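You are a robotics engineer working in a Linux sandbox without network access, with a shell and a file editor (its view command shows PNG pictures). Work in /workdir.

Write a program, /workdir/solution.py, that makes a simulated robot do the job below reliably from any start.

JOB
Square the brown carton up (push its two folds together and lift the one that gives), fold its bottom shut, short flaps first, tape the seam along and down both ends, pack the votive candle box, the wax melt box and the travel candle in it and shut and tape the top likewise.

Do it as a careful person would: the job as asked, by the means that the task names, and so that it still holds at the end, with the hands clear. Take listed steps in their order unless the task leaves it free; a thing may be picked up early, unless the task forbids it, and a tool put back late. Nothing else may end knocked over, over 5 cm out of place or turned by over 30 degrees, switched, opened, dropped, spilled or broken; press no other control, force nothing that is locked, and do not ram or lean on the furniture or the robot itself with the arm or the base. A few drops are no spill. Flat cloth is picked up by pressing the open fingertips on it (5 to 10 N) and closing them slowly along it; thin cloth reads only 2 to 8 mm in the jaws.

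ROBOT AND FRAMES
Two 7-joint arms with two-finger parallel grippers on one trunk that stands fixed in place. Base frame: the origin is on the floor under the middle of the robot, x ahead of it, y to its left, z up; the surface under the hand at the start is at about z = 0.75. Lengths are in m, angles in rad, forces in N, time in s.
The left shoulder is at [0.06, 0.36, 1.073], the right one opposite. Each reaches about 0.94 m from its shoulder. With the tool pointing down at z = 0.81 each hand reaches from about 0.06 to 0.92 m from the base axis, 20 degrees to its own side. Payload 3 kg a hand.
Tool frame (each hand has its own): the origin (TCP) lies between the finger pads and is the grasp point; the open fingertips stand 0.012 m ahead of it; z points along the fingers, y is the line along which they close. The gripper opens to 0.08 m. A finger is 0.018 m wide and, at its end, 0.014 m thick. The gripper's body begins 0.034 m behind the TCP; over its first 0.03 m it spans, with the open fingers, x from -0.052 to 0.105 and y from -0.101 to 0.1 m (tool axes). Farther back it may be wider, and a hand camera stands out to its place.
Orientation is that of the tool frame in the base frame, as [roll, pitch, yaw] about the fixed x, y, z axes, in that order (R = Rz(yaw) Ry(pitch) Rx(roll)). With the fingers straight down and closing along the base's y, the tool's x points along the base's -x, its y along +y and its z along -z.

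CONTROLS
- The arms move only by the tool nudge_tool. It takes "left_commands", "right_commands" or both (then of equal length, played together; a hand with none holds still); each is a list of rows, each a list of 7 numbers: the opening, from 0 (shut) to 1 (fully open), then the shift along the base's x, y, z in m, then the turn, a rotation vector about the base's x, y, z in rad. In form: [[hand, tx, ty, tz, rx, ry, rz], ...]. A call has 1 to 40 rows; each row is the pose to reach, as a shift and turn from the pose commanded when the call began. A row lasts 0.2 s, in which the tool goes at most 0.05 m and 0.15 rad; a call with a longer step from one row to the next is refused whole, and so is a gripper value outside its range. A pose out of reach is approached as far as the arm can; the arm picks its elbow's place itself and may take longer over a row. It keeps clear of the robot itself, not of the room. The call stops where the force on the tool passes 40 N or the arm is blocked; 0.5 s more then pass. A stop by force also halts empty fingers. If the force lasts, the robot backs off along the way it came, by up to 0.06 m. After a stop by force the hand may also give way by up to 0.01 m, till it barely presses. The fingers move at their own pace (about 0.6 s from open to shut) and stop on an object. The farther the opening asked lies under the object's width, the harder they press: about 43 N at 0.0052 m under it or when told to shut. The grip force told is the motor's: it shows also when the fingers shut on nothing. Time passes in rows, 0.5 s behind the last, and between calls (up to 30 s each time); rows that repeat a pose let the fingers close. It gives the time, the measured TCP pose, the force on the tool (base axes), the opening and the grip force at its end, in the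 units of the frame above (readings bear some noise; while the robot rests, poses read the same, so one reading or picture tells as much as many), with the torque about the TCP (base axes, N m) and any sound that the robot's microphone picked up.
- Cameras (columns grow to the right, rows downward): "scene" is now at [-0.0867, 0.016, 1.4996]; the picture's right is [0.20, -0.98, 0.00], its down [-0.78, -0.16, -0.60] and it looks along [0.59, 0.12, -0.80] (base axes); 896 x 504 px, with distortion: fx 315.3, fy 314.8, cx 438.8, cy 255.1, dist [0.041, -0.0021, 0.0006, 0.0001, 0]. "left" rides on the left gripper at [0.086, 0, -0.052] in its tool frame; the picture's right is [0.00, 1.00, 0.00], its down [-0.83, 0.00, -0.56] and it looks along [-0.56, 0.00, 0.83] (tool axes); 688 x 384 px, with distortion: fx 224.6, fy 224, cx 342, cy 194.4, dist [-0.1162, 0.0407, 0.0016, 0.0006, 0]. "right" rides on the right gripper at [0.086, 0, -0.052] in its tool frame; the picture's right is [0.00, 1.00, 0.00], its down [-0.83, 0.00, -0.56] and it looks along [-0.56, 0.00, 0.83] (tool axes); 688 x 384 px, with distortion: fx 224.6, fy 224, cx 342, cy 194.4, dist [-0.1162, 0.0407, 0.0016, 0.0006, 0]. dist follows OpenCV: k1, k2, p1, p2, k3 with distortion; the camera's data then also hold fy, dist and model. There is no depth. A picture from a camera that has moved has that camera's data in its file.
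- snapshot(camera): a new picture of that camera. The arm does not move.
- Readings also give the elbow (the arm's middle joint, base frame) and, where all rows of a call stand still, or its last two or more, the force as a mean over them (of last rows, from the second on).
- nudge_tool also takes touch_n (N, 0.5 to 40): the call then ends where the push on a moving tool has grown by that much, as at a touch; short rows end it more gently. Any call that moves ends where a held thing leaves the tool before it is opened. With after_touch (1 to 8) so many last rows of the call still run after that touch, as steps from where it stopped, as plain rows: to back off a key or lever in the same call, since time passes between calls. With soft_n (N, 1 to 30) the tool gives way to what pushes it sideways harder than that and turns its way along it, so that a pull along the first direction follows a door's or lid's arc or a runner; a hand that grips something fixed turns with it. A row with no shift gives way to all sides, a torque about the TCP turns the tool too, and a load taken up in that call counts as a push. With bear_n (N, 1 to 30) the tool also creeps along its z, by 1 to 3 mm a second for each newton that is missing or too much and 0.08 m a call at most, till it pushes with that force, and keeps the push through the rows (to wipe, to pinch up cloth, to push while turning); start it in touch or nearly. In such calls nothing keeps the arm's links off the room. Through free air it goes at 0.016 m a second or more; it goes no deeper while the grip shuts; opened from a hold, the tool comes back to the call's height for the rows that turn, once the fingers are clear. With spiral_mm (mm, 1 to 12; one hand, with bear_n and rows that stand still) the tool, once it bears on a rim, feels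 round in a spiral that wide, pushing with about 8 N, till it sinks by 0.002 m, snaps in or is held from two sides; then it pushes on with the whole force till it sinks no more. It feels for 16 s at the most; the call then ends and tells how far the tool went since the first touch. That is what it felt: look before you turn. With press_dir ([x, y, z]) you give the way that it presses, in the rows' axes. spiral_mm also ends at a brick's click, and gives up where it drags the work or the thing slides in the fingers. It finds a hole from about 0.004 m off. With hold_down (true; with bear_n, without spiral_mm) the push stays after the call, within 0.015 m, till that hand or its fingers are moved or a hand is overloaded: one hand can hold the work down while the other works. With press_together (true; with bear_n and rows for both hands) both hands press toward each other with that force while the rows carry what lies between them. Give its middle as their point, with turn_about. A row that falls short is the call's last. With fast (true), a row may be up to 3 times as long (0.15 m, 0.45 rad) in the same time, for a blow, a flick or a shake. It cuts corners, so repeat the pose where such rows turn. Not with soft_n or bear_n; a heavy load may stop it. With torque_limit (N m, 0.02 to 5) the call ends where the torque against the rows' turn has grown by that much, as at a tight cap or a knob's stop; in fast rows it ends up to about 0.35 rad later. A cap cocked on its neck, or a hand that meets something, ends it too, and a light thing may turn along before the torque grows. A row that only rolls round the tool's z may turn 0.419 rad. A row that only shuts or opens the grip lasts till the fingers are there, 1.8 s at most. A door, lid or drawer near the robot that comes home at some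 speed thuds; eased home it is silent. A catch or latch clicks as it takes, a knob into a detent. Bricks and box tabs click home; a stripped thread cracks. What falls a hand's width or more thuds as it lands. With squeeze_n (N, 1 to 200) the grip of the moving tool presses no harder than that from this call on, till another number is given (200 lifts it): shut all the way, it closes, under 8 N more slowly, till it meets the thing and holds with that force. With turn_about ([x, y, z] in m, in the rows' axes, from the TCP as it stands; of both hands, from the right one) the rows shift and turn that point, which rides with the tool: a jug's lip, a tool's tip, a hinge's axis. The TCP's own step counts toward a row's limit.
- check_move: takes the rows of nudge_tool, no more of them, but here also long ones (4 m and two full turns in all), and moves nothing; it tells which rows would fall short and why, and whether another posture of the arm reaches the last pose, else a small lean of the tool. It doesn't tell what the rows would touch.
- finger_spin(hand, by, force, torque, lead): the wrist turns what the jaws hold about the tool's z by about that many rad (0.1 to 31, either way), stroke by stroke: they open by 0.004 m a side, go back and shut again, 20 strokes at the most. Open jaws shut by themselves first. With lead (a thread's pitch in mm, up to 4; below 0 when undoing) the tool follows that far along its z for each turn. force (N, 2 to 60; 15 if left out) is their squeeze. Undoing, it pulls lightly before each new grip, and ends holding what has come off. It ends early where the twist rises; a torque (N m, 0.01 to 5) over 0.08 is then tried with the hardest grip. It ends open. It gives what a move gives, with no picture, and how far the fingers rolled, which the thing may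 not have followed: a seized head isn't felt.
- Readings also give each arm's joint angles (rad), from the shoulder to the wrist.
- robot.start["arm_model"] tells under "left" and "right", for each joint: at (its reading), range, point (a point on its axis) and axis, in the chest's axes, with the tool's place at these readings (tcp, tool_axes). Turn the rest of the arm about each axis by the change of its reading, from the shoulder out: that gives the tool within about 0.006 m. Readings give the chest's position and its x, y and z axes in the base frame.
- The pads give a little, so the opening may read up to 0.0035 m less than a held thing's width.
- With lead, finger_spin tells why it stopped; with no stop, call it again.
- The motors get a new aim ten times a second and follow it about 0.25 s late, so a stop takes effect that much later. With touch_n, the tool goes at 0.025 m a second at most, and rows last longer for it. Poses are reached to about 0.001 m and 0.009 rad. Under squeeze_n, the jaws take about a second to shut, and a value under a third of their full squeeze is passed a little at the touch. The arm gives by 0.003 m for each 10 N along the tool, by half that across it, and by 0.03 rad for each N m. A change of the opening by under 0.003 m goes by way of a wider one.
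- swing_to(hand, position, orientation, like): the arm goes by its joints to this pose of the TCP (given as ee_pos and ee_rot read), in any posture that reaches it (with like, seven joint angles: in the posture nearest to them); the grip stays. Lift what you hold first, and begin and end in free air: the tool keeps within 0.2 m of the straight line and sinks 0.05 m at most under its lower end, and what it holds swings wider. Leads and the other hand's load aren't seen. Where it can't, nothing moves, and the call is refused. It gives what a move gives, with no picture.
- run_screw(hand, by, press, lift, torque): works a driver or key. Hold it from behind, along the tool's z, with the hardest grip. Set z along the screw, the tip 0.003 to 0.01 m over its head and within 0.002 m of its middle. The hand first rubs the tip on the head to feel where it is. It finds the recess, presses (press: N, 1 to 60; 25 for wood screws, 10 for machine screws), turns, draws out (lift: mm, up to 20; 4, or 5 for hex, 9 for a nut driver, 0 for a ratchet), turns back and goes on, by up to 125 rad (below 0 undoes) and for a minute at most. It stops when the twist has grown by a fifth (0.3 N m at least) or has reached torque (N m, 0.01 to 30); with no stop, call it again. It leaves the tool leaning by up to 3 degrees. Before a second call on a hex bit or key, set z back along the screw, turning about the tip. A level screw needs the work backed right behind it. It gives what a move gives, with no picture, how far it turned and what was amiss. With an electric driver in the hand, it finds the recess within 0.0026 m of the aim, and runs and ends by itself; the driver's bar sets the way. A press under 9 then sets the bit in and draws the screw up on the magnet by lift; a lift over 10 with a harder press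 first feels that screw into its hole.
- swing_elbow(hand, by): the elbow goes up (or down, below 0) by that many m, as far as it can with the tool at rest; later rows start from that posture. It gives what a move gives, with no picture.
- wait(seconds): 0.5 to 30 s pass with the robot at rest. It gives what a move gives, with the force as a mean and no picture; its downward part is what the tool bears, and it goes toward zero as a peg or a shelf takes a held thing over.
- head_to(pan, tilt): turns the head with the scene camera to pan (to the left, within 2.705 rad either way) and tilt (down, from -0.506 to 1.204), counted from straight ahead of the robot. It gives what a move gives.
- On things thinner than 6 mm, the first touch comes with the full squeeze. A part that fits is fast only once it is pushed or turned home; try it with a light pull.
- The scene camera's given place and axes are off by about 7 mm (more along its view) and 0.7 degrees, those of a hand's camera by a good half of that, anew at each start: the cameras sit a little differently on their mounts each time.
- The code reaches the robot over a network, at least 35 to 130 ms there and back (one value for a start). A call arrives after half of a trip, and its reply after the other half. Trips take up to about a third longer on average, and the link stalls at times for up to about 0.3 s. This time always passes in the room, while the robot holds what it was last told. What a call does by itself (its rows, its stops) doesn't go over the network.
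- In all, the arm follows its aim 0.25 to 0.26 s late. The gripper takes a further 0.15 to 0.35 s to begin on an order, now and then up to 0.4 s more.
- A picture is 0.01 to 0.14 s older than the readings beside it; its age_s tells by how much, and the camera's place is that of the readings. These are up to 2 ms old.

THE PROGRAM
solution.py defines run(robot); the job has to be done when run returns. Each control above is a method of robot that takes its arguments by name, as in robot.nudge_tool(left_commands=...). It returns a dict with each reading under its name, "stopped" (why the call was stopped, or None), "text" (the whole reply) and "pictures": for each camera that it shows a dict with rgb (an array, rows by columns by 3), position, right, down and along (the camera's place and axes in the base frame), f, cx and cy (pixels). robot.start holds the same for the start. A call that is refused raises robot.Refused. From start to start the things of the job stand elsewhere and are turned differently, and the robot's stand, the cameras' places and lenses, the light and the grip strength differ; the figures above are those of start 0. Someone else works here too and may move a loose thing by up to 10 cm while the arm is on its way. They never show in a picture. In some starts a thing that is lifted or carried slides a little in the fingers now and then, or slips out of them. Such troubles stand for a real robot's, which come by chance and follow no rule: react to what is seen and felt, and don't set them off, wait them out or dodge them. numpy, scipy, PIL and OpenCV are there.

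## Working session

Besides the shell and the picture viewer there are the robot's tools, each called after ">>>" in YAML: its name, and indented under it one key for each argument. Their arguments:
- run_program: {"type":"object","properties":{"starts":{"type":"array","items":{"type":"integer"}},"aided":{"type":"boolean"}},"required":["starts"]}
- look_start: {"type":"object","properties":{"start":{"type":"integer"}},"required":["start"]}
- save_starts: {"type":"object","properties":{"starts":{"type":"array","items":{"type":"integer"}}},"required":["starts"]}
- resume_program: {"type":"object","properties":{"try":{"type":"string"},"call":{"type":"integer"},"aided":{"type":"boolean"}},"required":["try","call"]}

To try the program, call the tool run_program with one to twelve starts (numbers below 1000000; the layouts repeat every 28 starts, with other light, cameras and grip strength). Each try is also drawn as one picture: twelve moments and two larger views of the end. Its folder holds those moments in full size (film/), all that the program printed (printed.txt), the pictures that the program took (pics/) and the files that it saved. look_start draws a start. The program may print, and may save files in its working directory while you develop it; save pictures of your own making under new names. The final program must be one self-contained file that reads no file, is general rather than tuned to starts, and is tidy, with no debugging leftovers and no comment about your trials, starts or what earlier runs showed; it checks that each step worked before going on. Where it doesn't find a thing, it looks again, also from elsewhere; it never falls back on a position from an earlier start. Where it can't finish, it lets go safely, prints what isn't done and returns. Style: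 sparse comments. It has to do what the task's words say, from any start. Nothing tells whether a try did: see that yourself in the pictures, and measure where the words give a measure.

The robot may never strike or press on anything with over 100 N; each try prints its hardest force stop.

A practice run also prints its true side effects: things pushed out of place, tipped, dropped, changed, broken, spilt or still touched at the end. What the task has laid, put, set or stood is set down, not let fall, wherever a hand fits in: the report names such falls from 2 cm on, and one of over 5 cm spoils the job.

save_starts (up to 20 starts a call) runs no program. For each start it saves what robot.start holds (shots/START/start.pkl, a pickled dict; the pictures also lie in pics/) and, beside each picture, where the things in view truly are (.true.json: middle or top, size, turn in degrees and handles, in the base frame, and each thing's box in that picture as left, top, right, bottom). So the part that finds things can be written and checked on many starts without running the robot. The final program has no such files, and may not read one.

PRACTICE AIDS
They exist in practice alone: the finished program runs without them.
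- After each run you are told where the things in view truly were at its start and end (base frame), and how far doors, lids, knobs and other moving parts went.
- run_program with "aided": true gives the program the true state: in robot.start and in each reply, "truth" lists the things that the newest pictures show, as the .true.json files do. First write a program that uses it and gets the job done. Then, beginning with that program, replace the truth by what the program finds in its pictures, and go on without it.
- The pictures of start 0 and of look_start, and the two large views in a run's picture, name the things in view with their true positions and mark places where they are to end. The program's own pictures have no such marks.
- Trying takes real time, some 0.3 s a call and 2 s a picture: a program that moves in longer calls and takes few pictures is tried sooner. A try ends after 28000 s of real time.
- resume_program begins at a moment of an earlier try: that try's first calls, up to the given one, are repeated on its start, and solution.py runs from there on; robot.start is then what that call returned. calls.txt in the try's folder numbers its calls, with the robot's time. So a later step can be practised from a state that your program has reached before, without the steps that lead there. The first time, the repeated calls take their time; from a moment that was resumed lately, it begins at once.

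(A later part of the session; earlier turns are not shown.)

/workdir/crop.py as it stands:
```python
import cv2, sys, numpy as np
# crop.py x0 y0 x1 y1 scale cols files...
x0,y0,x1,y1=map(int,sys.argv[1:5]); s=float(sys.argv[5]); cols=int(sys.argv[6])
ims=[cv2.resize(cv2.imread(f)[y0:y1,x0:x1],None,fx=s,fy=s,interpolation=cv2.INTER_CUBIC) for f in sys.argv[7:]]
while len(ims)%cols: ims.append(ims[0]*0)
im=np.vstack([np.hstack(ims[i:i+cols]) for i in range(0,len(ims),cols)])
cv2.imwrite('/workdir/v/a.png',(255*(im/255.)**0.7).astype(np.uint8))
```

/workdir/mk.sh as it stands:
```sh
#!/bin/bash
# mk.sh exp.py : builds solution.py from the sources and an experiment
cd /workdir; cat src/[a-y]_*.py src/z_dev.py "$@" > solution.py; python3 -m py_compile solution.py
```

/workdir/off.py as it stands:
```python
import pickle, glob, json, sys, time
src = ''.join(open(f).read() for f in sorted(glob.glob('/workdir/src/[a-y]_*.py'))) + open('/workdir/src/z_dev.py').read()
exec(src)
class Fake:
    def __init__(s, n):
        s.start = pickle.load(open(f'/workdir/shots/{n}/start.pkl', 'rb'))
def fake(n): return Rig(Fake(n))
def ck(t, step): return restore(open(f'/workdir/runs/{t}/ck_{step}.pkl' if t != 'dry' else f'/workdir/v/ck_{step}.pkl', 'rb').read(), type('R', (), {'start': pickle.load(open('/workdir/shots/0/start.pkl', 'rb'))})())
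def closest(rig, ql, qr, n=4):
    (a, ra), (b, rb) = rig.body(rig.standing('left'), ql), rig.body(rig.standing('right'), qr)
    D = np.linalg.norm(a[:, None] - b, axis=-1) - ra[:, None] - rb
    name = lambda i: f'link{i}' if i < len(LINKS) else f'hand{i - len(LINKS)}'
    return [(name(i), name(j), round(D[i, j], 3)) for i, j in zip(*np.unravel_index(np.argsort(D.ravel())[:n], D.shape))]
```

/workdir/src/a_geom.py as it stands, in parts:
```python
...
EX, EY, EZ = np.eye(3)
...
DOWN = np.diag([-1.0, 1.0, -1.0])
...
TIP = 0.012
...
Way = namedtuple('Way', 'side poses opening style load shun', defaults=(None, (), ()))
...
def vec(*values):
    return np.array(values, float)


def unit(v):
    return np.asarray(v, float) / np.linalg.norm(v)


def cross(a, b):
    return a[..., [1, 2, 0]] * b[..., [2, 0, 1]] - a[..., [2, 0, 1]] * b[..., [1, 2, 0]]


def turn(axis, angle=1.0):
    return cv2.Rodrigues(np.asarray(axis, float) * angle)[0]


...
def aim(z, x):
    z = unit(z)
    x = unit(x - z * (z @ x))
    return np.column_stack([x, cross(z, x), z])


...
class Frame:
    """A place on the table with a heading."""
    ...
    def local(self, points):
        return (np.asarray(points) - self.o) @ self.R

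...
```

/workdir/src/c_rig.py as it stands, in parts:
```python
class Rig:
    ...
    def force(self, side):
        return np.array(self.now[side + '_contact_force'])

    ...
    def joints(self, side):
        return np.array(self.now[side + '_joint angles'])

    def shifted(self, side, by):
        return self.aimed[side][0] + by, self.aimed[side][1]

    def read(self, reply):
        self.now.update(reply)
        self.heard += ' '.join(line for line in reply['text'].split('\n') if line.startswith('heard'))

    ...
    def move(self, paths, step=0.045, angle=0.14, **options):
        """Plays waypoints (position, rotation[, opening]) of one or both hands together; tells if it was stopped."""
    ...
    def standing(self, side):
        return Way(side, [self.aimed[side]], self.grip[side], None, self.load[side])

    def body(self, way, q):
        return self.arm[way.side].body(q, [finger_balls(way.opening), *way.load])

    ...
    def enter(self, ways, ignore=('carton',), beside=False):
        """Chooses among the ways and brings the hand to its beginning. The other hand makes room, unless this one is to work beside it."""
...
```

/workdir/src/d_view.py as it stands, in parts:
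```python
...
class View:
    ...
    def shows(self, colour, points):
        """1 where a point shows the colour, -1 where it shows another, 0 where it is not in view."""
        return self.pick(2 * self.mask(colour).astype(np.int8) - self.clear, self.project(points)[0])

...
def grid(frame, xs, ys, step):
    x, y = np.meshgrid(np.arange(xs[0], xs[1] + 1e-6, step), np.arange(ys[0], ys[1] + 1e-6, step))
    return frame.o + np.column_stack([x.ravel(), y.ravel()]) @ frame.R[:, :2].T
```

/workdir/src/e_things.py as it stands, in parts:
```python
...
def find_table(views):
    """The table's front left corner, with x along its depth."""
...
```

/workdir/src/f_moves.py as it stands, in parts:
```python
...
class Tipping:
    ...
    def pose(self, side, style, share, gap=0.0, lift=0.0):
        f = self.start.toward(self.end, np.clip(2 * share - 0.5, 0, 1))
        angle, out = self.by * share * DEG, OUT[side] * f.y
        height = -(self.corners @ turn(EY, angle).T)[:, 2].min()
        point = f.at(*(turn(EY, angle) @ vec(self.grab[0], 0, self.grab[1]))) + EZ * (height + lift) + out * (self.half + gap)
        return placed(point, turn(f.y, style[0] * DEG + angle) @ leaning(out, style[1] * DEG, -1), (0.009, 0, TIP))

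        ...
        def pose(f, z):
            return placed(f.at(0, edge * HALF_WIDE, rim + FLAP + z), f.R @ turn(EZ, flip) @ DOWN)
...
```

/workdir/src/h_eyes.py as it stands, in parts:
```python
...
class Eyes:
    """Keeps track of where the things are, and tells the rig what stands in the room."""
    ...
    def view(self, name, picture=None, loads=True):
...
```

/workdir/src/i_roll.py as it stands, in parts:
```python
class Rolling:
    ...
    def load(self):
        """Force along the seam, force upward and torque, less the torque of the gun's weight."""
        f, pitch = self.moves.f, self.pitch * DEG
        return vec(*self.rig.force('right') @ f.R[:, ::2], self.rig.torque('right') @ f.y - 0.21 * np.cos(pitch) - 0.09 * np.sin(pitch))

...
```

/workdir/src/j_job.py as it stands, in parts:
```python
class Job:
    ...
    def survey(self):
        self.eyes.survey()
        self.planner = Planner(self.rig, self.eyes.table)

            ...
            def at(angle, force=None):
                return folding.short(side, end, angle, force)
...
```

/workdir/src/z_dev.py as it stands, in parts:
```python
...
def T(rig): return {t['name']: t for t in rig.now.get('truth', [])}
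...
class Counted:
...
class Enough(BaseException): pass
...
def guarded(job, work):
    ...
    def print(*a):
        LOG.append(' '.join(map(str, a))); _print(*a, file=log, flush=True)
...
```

View /workdir/v/a.png

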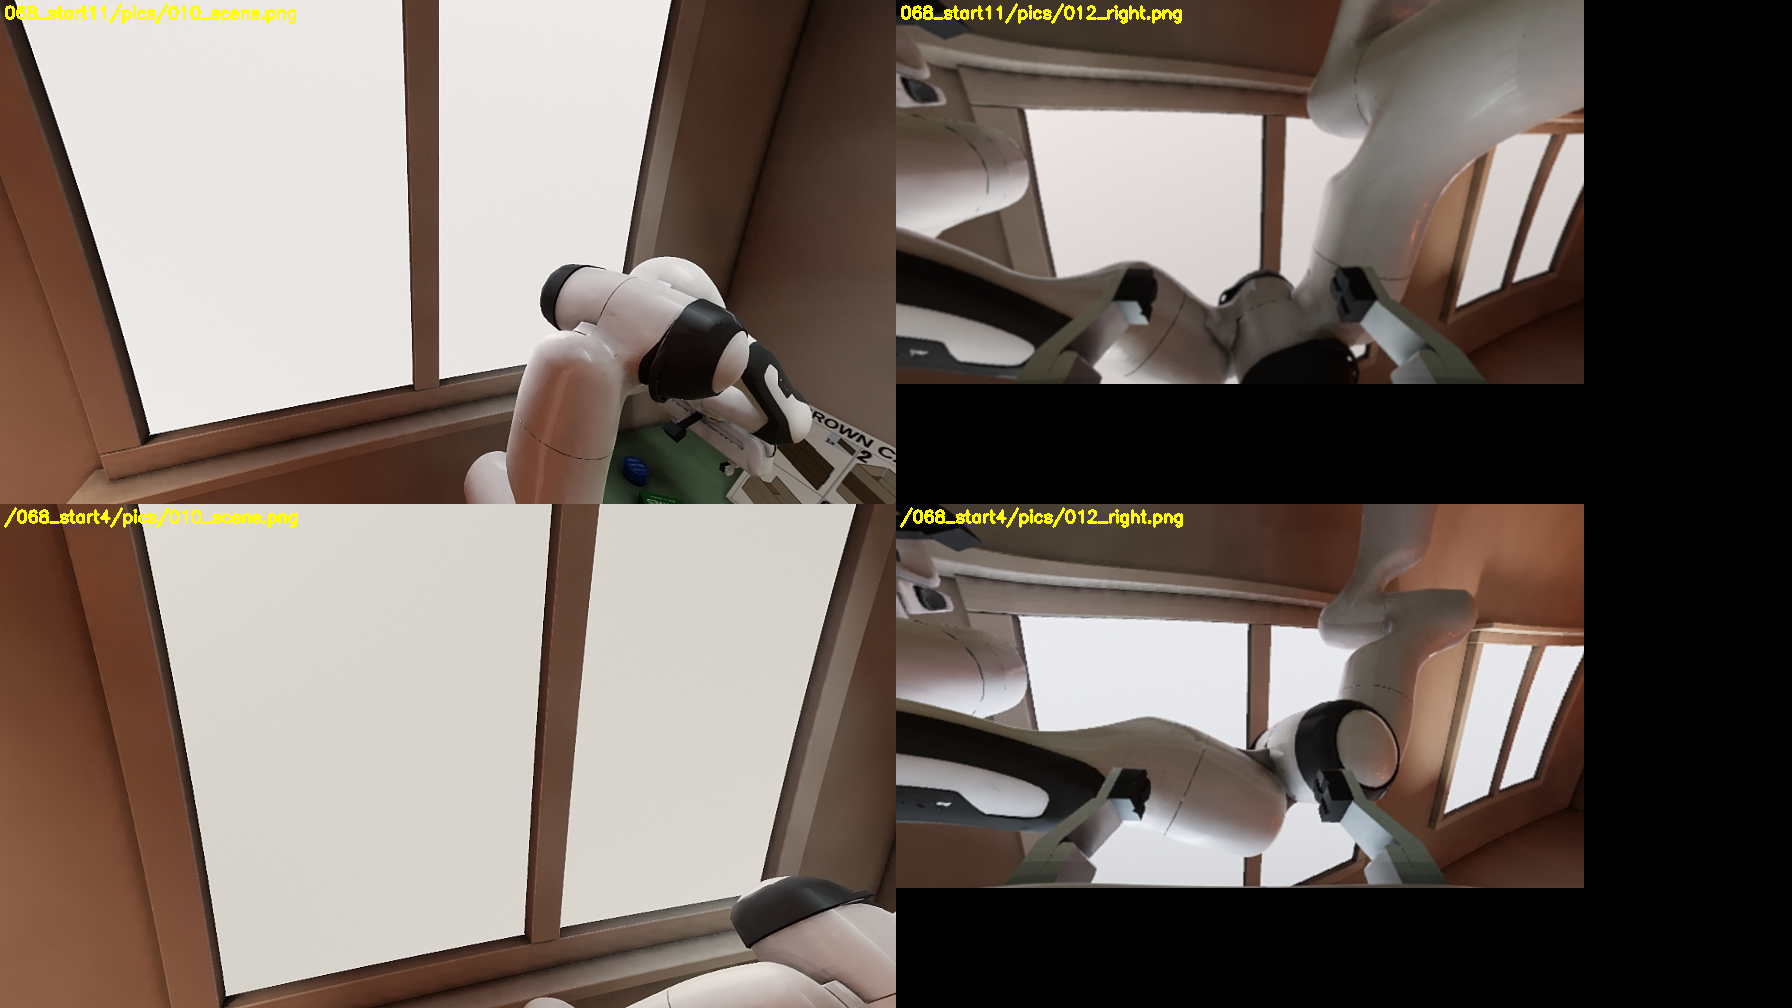

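```bash
cd /workdir && cat > v/t.py <<'E'
exec(open('off.py').read())
def ray(path, uv):
    j = json.load(open(path)); K = np.array([[j['f'], 0, j['cx']], [0, j['fy'], j['cy']], [0, 0, 1]])
    x, y = cv2.undistortPoints(np.array([[uv]], float), K, np.array(j['dist']))[0, 0]
    return np.array(j['position']), unit(x * np.array(j['right']) + y * np.array(j['down']) + np.array(j['along']))
def tri(*rays):
    A = sum(np.eye(3) - np.outer(d, d) for p, d in rays); b = sum((np.eye(3) - np.outer(d, d)) @ p for p, d in rays)
    X = np.linalg.solve(A, b); return X, [round(np.linalg.norm(np.cross(X - p, d)), 4) for p, d in rays]
for t, pairs in (('068_start11', [((415, 390), (389, 116)), ((439, 386), (370, 115))]), ('068_start4', [((531, 942 - 504), (374, 625 - 504)), ((559, 938 - 504), (354, 624 - 504)), ((742, 897 - 504), (1020 - 896, 616 - 504))])):
    T_ = ck(t, '0end').eyes.table
    for a, b in pairs:
        X, e = tri(ray(f'runs/{t}/pics/010_scene.json', a), ray(f'runs/{t}/pics/012_right.json', b)); print(t, X, T_.local(X), e)
E
python v/t.py; python crop.py 300 60 460 200 5 2 runs/068_start11/pics/012_right.png runs/068_start4/pics/012_right.png; grep -h "^table" runs/0[4-6]*/log.txt /dev/null | cut -c1-32 | sort | uniq | head -50 | tr '\n' ' '
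```

```text
068_start11 [-0.0262  0.7239  1.0624] [-0.3107 -0.0456  0.3124] [0.0103, 0.0103]
068_start11 [0.0318 0.7218 1.0634] [-0.2527 -0.0466  0.3134] [0.01, 0.01]
068_start4 [0.1807 0.6146 1.068 ] [-0.2792 -0.0263  0.318 ] [0.0008, 0.0008]
068_start4 [0.2388 0.6138 1.067 ] [-0.221  -0.0265  0.317 ] [0.0011, 0.0011]
068_start4 [0.7404 0.6514 1.0511] [0.2802 0.0154 0.3011] [0.0102, 0.0102]
table (0.2330, 0.6450, 0.0) leaf table (0.2382, 0.7488, 1.0) leaf table (0.2530, 0.5950, 0.0) leaf table (0.2852, 0.7640, -1.0) lea table (0.3000, 0.6409, -0.5) lea table (0.3002, 0.5927, 0.5) leaf table (0.3267, 0.6451, 1.0) leaf table (0.3350, 0.6485, 0.5) leaf table (0.3506, 0.5987, 0.5) leaf table (0.4530, 0.6450, 0.0) leaf table (0.4538, 0.6492, -0.5) lea table (0.4600, 0.6384, -0.5) lea 
```

```bash
cd /workdir && cat > exp/w.py <<'E'
def go(job):
    job.survey(); rig, T = job.rig, job.eyes.table
    rig.enter([Way('right', [(vec(0.4, -0.4, 1.15), DOWN)], 1.0)], ())
    for x, z in ((0.1, 0.5), (0.1, 0.35), (0.1, 0.8), (-0.25, 0.75), (-0.1, 0.6), (0.32, 0.5), (0.5, 0.4)):
        P = T.at(x, -0.14, z)
        try:
            rig.enter([Way('left', [(P, R), (P + 0.11 * T.y, R)], 0.0) for a in (0, -0.5, 0.5, -0.9) for dn in (0.3, 0.8, -0.3) for s in (1, -1) for R in [aim(turn(EZ, a) @ unit(T.y - EZ * dn), EZ * s)]], ())
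            rig.move({'left': [rig.shifted('left', 0.15 * T.y)]}, step=0.005, touch_n=3)
            p, R = rig.pose('left'); at, r = rig.body(rig.standing('left'), rig.joints('left')); L = T.local(at)
            print('probe', x, z, 'tip', T.local(p + R[:, 2] * TIP), 'edge', (L[:, 1] + r).max().round(4), (L[:, 1] + r).argmax(), rig.force('left'), str(rig.now['stopped'])[:50])
            rig.go({'left': [(P, rig.aimed['left'][1])]})
        except Failed as e: print(x, z, e)
def run(robot):
    job = Job(Counted(robot)); guarded(job, lambda: go(job))
E
./mk.sh exp/w.py
```

```text
(no output)
```

>>> run_program:
  starts: [4]
  aided: true

```text
start 4: the program ran to its end; ended at 92 s after 24 calls; force stops 0; side effects: none; picture: runs/069_start4/film.png
truly, at the start (base frame, m): brown carton middle [0.587, 0.207, 0.752], turned 8.0 degrees; votive candle box middle [0.61, 0.389, 0.77], turned 157.0 degrees; brown carton inside top [0.593, 0.165, 0.823], turned 8.0 degrees; wax melt box middle [0.5, 0.371, 0.764], turned -123.0 degrees; travel candle middle [0.832, 0.422, 0.77], turned -133.0 degrees; brown carton left bottom flap middle [0.568, 0.123, 0.758], turned to 0.0 degrees (shut 90.0, open 0.0); brown carton left top flap middle [0.546, 0.282, 0.758], turned to 0.0 degrees (shut 90.0, open 0.0); brown carton front bottom flap middle [0.599, 0.123, 0.752], turned to 0.0 degrees (shut 90.0, open 0.0); brown carton left wall middle [0.557, 0.202, 0.758], turned to 2.0 degrees (shut 90.0, open 0.0); brown carton front top flap middle [0.575, 0.29, 0.752], turned to 0.0 degrees (shut 90.0, open 0.0); red tape gun middle [0.662, -0.098, 0.779], turned -3.0 degrees
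truly, at the end (base frame, m): brown carton middle [0.587, 0.207, 0.752], turned 8.0 degrees; votive candle box middle [0.61, 0.389, 0.77], turned 157.0 degrees; brown carton inside top [0.593, 0.165, 0.823], turned 8.0 degrees; wax melt box middle [0.5, 0.371, 0.764], turned -123.0 degrees; travel candle middle [0.832, 0.422, 0.77], turned -133.0 degrees; advent candle middle [0.595, -0.415, 0.808], turned 90.0 degrees; advent candle middle [0.65, -0.415, 0.808], turned 90.0 degrees; candle cup middle [0.56, -0.552, 0.778], turned 90.0 degrees
truly, parts that move: brown carton left bottom flap turns from 90 (shut) to 0 (open) degrees: 0 at the start, 0 to 0 on the way, 0 at the end; brown carton left top flap turns from 90 (shut) to 0 (open) degrees: 0 at the start, 0 to 0 on the way, 0 at the end; brown carton front bottom flap turns from 90 (shut) to 0 (open) degrees: 0 at the start, 0 to 0 on the way, 0 at the end; brown carton left wall turns from 90 (shut) to 0 (open) degrees: 2 at the start, 2 to 2 on the way, 2 at the end; brown carton front top flap turns from 90 (shut) to 0 (open) degrees: 0 at the start, 0 to 0 on the way, 0 at the end; brown carton back bottom flap turns from 90 (shut) to 0 (open) degrees: 0 at the start, 0 to 0 on the way, 0 at the end; brown carton back wall turns from 90 (shut) to 0 (open) degrees: 178 at the start, 178 to 178 on the way, 178 at the end; brown carton back top flap turns from 90 (shut) to 0 (open) degrees: 0 at the start, 0 to 0 on the way, 0 at the end
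  AUDIT 35 left limit 0.93 agility 0.44 ['walls -0.027']
  AUDIT 44 left limit 0.77 agility 0.46 ['walls -0.027']
  AUDIT 55 left limit 1.17 agility 0.28 ['walls -0.027']
  AUDIT 65 left limit 0.55 agility 0.53 ['walls -0.027']
  AUDIT 74 left limit 0.60 agility 0.52 ['walls -0.027']
  AUDIT 84 left limit 1.02 agility 0.25 ['walls -0.027']
UNDONE squaring the carton up, shutting and taping the bottom, packing the votive candle box, packing the wax melt box, packing the travel candle, shutting and taping the top
```

```bash
cd /workdir && tail -n +8 runs/069_start4/log.txt | cut -c1-170
```

```text
  AUDIT 35 left limit 0.93 agility 0.44 ['walls -0.027']
probe 0.1 0.5 tip [ 0.1004 -0.0024  0.4961] edge -0.0009 40 [-0.4  0.4 -0.5] stopped in row 27 (left hand): the force on the to
  AUDIT 44 left limit 0.77 agility 0.46 ['walls -0.027']
probe 0.1 0.35 tip [ 0.0988 -0.0025  0.3464] edge -0.0013 40 [-0.1 -2.1 -0.1] stopped in row 27 (left hand): the force on the to
  AUDIT 55 left limit 1.17 agility 0.28 ['walls -0.027']
probe 0.1 0.8 tip [ 0.1004 -0.0023  0.7966] edge -0.0015 38 [-0.3 -0.4 -0.5] stopped in row 27 (left hand): the force on the to
  AUDIT 65 left limit 0.55 agility 0.53 ['walls -0.027']
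probe -0.25 0.75 tip [-0.2493 -0.0335  0.7476] edge -0.0328 38 [ 0.  -0.2 -1. ] stopped in row 21 (left hand): the force on the to
  AUDIT 74 left limit 0.60 agility 0.52 ['walls -0.027']
probe -0.1 0.6 tip [-0.1008 -0.0043  0.5962] edge -0.0036 40 [ 0.4 -0.8  0.2] stopped in row 27 (left hand): the force on the to
  AUDIT 84 left limit 1.02 agility 0.25 ['walls -0.027']
probe 0.32 0.5 tip [ 0.3206 -0.0286  0.4957] edge -0.0272 38 [-0.6 -0.6 -0.2] stopped in row 22 (left hand): the force on the to
  LOW 92 left -9.00 
0.5 0.4 the left hand cannot reach its place
== 0end call 24 t 92
```

```bash
cd /workdir && cat src/d_view.py | sed -n 1,125p; ls shots | wc -l; ls shots | tr '\n' ' '; cat > v/t.py <<'E'
exec(open('off.py').read())
import os
res = {}
for n in sorted(map(int, os.listdir('shots'))):
    rig = fake(n); eyes = Eyes(rig)
    first = [eyes.view(name, picture) for name, picture in rig.robot.start['pictures'].items()]
    res.setdefault(n % 28, []).append(str(find_table(first)))
for k, v in res.items(): print(k, *v)
E
python v/t.py
```

```text
# Colours as ranges of log(red / green), log(blue / green) and log(green), each counted from the table's.
COLOURS = {
    'table': ((-0.13, 0.17), (-0.17, 0.15), (-9, 9)),
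    'card': ((0.28, 0.8), (-0.65, -0.04), (-9, 9)),
    'carton': ((0.26, 1.0), (-1.9, -0.02), (-9, 9)),
    'red': ((1.0, 9), (-0.45, 0.5), (-9, 9)),
    'green': ((-9, -0.17), (-0.8, 0.2), (-9, 9)),
    'purple': ((0.3, 9), (0.5, 9), (-9, 9)),
    'blue': ((-9, 0.1), (0.45, 9), (-9, 9)),
    'white': ((0.12, 0.38), (0.07, 0.34), (-0.35, 9))}
MOUNT_SPREAD = {'scene': [0.007] * 3 + [0.012] * 3, 'left': [0.004] * 3 + [0.007] * 3, 'right': [0.004] * 3 + [0.007] * 3}


class Camera:
    def __init__(self, name):
        self.name, self.mount, self.table = name, np.zeros(6), vec(-0.25, -0.23, 4.7)


class View:
    """A picture without its distortion; the balls are what hides the room in it."""

    def __init__(self, camera, picture, balls=()):
        self.camera, self.position = camera, np.array(picture['position'], float)
        self.axes = np.column_stack([picture['right'], picture['down'], picture['along']]).astype(float)
        self.focal, self.middle = vec(picture['f'], picture['fy']), vec(picture['cx'], picture['cy'])
        K = np.array([[self.focal[0], 0, self.middle[0]], [0, self.focal[1], self.middle[1]], [0, 0, 1]])
        raw = np.ascontiguousarray(picture['rgb'])
        self.size = raw.shape[1::-1]
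        maps = cv2.initUndistortRectifyMap(K, np.array(picture['dist'], float), None, K, self.size, cv2.CV_32FC1)
        self.rgb = cv2.remap(raw, *maps, cv2.INTER_CUBIC).astype(np.float32)
        clear = cv2.erode(cv2.remap(np.ones(raw.shape[:2], np.uint8), *maps, cv2.INTER_NEAREST), np.ones((5, 5)), borderValue=0)
        for centre, radius in balls:
            at, depth = self.project(centre)
            if depth > radius + 0.02 and np.abs(at).max() < 5000:
                slant = np.linalg.norm(centre - self.position) / depth
                cv2.circle(clear, tuple(map(int, at)), int(self.focal[0] * radius / depth * slant), 0, -1)
        self.clear = clear > 0
        log = np.log(cv2.GaussianBlur(self.rgb, (0, 0), 0.8) + 6)
        tone = np.dstack([log[..., 0] - log[..., 1], log[..., 2] - log[..., 1], log[..., 1]])
        like = (np.abs(tone - camera.table)[..., :2] < 0.16).all(-1) & self.clear
        if like.sum() > 8000:
            camera.table = np.median(tone[like], 0)
        self.tone, self.masks = tone - camera.table, {}

    def mask(self, colour):
        if colour not in self.masks:
            if colour.startswith('not '):
                self.masks[colour] = ~self.mask(colour[4:]) & self.clear
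            else:
                low, high = np.array(COLOURS[colour]).T
                self.masks[colour] = ((self.tone > low) & (self.tone < high)).all(-1) & self.clear
        return self.masks[colour]

    def project(self, points, mount=None):
        mount = self.camera.mount if mount is None else mount
        p = ((points - self.position) @ self.axes - mount[:3]) @ turn(mount[3:])
        return p[..., :2] / np.maximum(p[..., 2:], 1e-3) * self.focal + self.middle, p[..., 2]

    def pick(self, image, pixels):
        at = np.rint(np.clip(pixels, 0, np.subtract(self.size, 1))).astype(int)
        return image[at[..., 1], at[..., 0]]

    def shows(self, colour, points):
        """1 where a point shows the colour, -1 where it shows another, 0 where it is not in view."""
        return self.pick(2 * self.mask(colour).astype(np.int8) - self.clear, self.project(points)[0])

    def cover(self, parts, margin=0.0):
        """The pixels that convex parts fill, but for a margin in metres."""
        cover, nearest = np.zeros(self.size[::-1], np.uint8), 9.0
        for part in parts:
            at, depth = self.project(part)
            if depth.min() > 0.015:
                cv2.fillConvexPoly(cover, cv2.convexHull(np.rint(at).astype(np.int32)), 1)
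                nearest = min(nearest, depth.mean())
        return cv2.erode(cover, np.ones((2 * int(self.focal[0] * margin / nearest + 0.99) + 1,) * 2))

    def outline(self, parts):
        """Points on the outline of convex parts: two corner numbers and a share each, and their outward normals."""
        cover, found, first = np.zeros(self.size[::-1], np.uint8), [], 0
        for part in parts:
            at, depth = self.project(part)
            if depth.min() > 0.015:
                hull = cv2.convexHull(at.astype(np.float32), returnPoints=False).ravel()
                cv2.fillConvexPoly(cover, np.rint(at[hull] * 16).astype(np.int32), 1, shift=4)
                for i, j in zip(hull, np.roll(hull, -1)):
                    along = at[j] - at[i]
                    length = np.linalg.norm(along)
                    n = min(150, int(length / 4 + 0.75))
                    found += [(first + i, first + j, (k + 0.5) / n, along[1] / length, -along[0] / length) for k in range(n)]
            first += len(part)
        found = np.reshape(found, (-1, 5))
        at = self.project(on_edges(np.vstack(parts), found))[0]
        free = (self.pick(cover, at + 2 * found[:, 3:]) == 0) & (self.pick(cover, at + 4 * found[:, 3:]) == 0)
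        keep = free & self.pick(self.clear, at)
        return found[keep], at[keep]

    def edges(self, parts, inside, outside, reach):
        """For points of the outline, the nearest place where the one colour gives way to the other."""
        found, at = self.outline(parts)
        if not len(found):
            return found, at, 0
        normal, offsets = found[:, None, 3:], np.arange(-reach - 4, reach + 5)
        line = at[:, None] + normal * offsets[:, None]
        a, b = self.pick(self.mask(inside), line) * 1.0, self.pick(self.mask(outside), line) * 1.0
        step = sum(a[:, 4 - k:len(offsets) - 4 - k] + b[:, 4 + k:len(offsets) - 4 + k] for k in (1, 2, 3, 4))
        best = np.argmax(step - np.abs(offsets[4:-4]) * 0.8 / reach, 1)
        line = (at + normal[:, 0] * (best - reach)[:, None])[:, None] + normal * np.arange(-3.5, 3.6, 0.5)[:, None]
        colour = cv2.remap(self.rgb, line.astype(np.float32), None, cv2.INTER_LINEAR)
        near, far = colour[:, :3].mean(1), colour[:, -3:].mean(1)
        mix = np.einsum('nki,ni->nk', colour - far[:, None], near - far) / (((near - far) ** 2).sum(1, keepdims=True) + 1)
        edge = line[:, 0] + normal[:, 0] * (0.5 * np.clip(mix, 0, 1).sum(1) - 0.25)[:, None]
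        keep = step[np.arange(len(best)), best] >= 6
        return found[keep], edge[keep], len(found)


def on_edges(corners, found):
    a, b = corners[found[:, 0].astype(int)], corners[found[:, 1].astype(int)]
    return a + (b - a) * found[:, 2:3]


class Model:
    """A thing's looks: convex parts that depend on some values, set down at x, y and yaw."""

28
0 1 10 11 12 13 14 15 16 17 18 19 2 20 21 22 23 24 25 26 27 3 4 5 6 7 8 9 0 (0.2554, 0.6076, -0.5)
1 (0.3000, 0.6409, -0.5)
2 (0.3449, 0.6386, 0.5)
3 (0.8556, 0.1444, -45.5)
4 (0.4600, 0.6384, -0.5)
5 (0.2429, 0.6371, 1.0)
6 (0.2980, 0.6000, 0.0)
7 (0.3506, 0.5987, 0.5)
8 (0.4538, 0.6492, -0.5)
9 (0.2530, 0.5950, 0.0)
10 (0.2480, 0.7350, 0.0)
11 (0.2852, 0.7640, -1.0)
12 (0.2580, 0.6400, 0.0)
13 (0.8532, 0.0713, -44.5)
14 (0.3530, 0.6450, 0.0)
15 (0.2942, 0.5918, -0.5)
16 (0.3580, 0.6000, 0.0)
17 (0.2943, 0.5839, 0.5)
18 (0.2530, 0.6950, 0.0)
19 (0.4480, 0.6500, 0.0)
20 (0.2967, 0.6941, 0.5)
21 (0.3530, 0.6400, 0.0)
22 (0.8744, 0.1490, -46.0)
23 (0.3030, 0.7432, 0.0)
24 (0.3497, 0.6456, -0.5)
25 (0.3432, 0.6536, 0.5)
26 (0.3531, 0.6447, -1.0)
27 (0.2430, 0.6400, 0.0)
```

```bash
cd /workdir && cat > v/t.py <<'E'
exec(open('off.py').read())
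ims = []
for n in (11, 10, 23, 17):
    rig = fake(n); eyes = Eyes(rig)
    first = [eyes.view(name, picture) for name, picture in rig.robot.start['pictures'].items()]
    cells = grid(Frame(0, 0, 0), (0.1, 1.4), (-0.9, 1.0), 0.005); w = len(np.unique(cells[:, 0]))
    im = np.dstack([(v.shows('table', cells).reshape(-1, w) * 100 + 110) for v in first]).astype(np.uint8)
    T_ = find_table(first); im = np.ascontiguousarray(im)
    P = lambda p: (int((p[0] - 0.1) / 0.005), int((p[1] + 0.9) / 0.005))
    cv2.line(im, P(T_.o), P(T_.at(0.7)), (0, 0, 255)); cv2.line(im, P(T_.o), P(T_.at(0, -1.4)), (0, 0, 255))
    ims.append(cv2.resize(im[::-1], None, fx=1.6, fy=1.6, interpolation=cv2.INTER_NEAREST)); print([v.camera.name for v in first])
cv2.imwrite('v/a.png', np.hstack(ims))
E
python v/t.py; sed -n 125,204p src/d_view.py
```

```text
['scene', 'right', 'left']
['scene', 'right', 'left']
['scene', 'right', 'left']
['scene', 'right', 'left']

    def __init__(self, parts, inside, outside=None, values=(), spread=()):
        self.parts, self.inside, self.outside = parts, inside, outside or 'not ' + inside
        self.values, self.spread, self.play = np.array(values, float), np.array(spread, float), (0.03, 0.03, 0.3)

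    def placed(self, state):
        frame = Frame(*state[:3])
        return [frame.o + part @ frame.R.T for part in self.parts(*state[3:])]

    def sample(self, count=60):
        rng, parts = np.random.default_rng(1), self.parts(*self.values)
        sizes = np.array([np.sort(np.ptp(part, axis=0))[1:].prod() for part in parts])
        return np.vstack([rng.dirichlet(np.full(len(part), 1.2 / len(part)), int(np.ceil(count * size / sizes.sum()))) @ part
                          for part, size in zip(parts, sizes)])


class Fit:
    """The states of some models that best explain their outlines; cameras that are named are set right as well."""

    def __init__(self, views, models, frames, cameras=(), reaches=(14, 7, 4)):
        start = np.concatenate([[*f.o[:2], f.yaw, *m.values] for m, f in zip(models, frames)] + [np.zeros(6)] * len(cameras))
        spread = np.concatenate([[*m.play, *m.spread] for m in models] + [MOUNT_SPREAD[c.name] for c in cameras])
        cuts = np.cumsum([3 + len(m.values) for m in models] + [6] * len(cameras))[:-1]

        def misses(x, pairs):
            blocks = np.split(start + x * spread, cuts)
            corners = [np.vstack(m.placed(state)) for m, state in zip(models, blocks)]
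            mounts = dict(zip(cameras, blocks[len(models):]))
            return np.concatenate([((view.project(on_edges(corners[k], found), mounts.get(view.camera))[0] - edge) * found[:, 3:]).sum(1)
                                   for view, k, found, edge, _ in pairs])

        x = np.zeros(len(start))
        x[len(x) - 6 * len(cameras):] = np.ravel([c.mount / MOUNT_SPREAD[c.name] for c in cameras])
        for reach in reaches:
            states = np.split(start + x * spread, cuts)
            pairs = [(view, k, *view.edges(m.placed(states[k]), m.inside, m.outside, reach)) for view in views for k, m in enumerate(models)]
            for scale in (reach / 2, reach / 3, reach / 5, reach / 5):
                miss = misses(x, pairs)
                J = np.column_stack([(misses(x + 1e-3 * e, pairs) - miss) / 1e-3 for e in np.eye(len(x))])
                weight = 0.25 / (1 + (miss / scale) ** 2) ** 2
                H = J.T @ (J * weight[:, None]) + np.eye(len(x))
                x = x - np.linalg.solve(H, J.T @ (weight * miss) + x)
            states = np.split(start + x * spread, cuts)
            for camera, mount in zip(cameras, states[len(models):]):
                camera.mount = mount
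        self.states = states[:len(models)]
        self.frame, self.values = Frame(*states[0][:3]), states[0][3:]
        self.doubt = (np.sqrt(np.diag(np.linalg.inv(H))) * spread)[:3]
        self.count = int((np.abs(misses(x, pairs)) < 1.5).sum())
        self.agree = self.count / max(1, sum(len(pair[2]) for pair in pairs))
        self.found = self.count / max(1, sum(pair[4] for pair in pairs))
        self.pairs = pairs  # DEV


def vacant(views, parts, margin):
    """The share of where the parts should be that shows the bare table."""
    covers = [(view.cover(parts, margin) > 0) & view.clear for view in views]
    return max([0.0] + [view.mask('table')[cover].sum() / (cover.sum() + 60) for view, cover in zip(views, covers)])


def search(views, clues, places, yaws):
    """Tries points (colour, points, weight) at each place and yaw; gives the marks by yaw and place."""
    marks = np.zeros((len(yaws), len(places)))
    for k, yaw in enumerate(yaws):
        for colour, points, weight in clues:
            at = places[:, None] + points @ turn(EZ, yaw).T
            seen = np.array([view.shows(colour, at) for view in views])
            marks[k] += weight * ((seen > 0).sum(0) / np.maximum(np.abs(seen).sum(0), 1)).mean(1)
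    return marks


def best_place(views, clues, places, yaws):
    marks = search(views, clues, places, yaws)
    k, i = np.unravel_index(np.argmax(marks), marks.shape)
    return Frame(*places[i, :2], yaws[k]), marks[k, i]


def grid(frame, xs, ys, step):
    x, y = np.meshgrid(np.arange(xs[0], xs[1] + 1e-6, step), np.arange(ys[0], ys[1] + 1e-6, step))
    return frame.o + np.column_stack([x.ravel(), y.ravel()]) @ frame.R[:, :2].T
```

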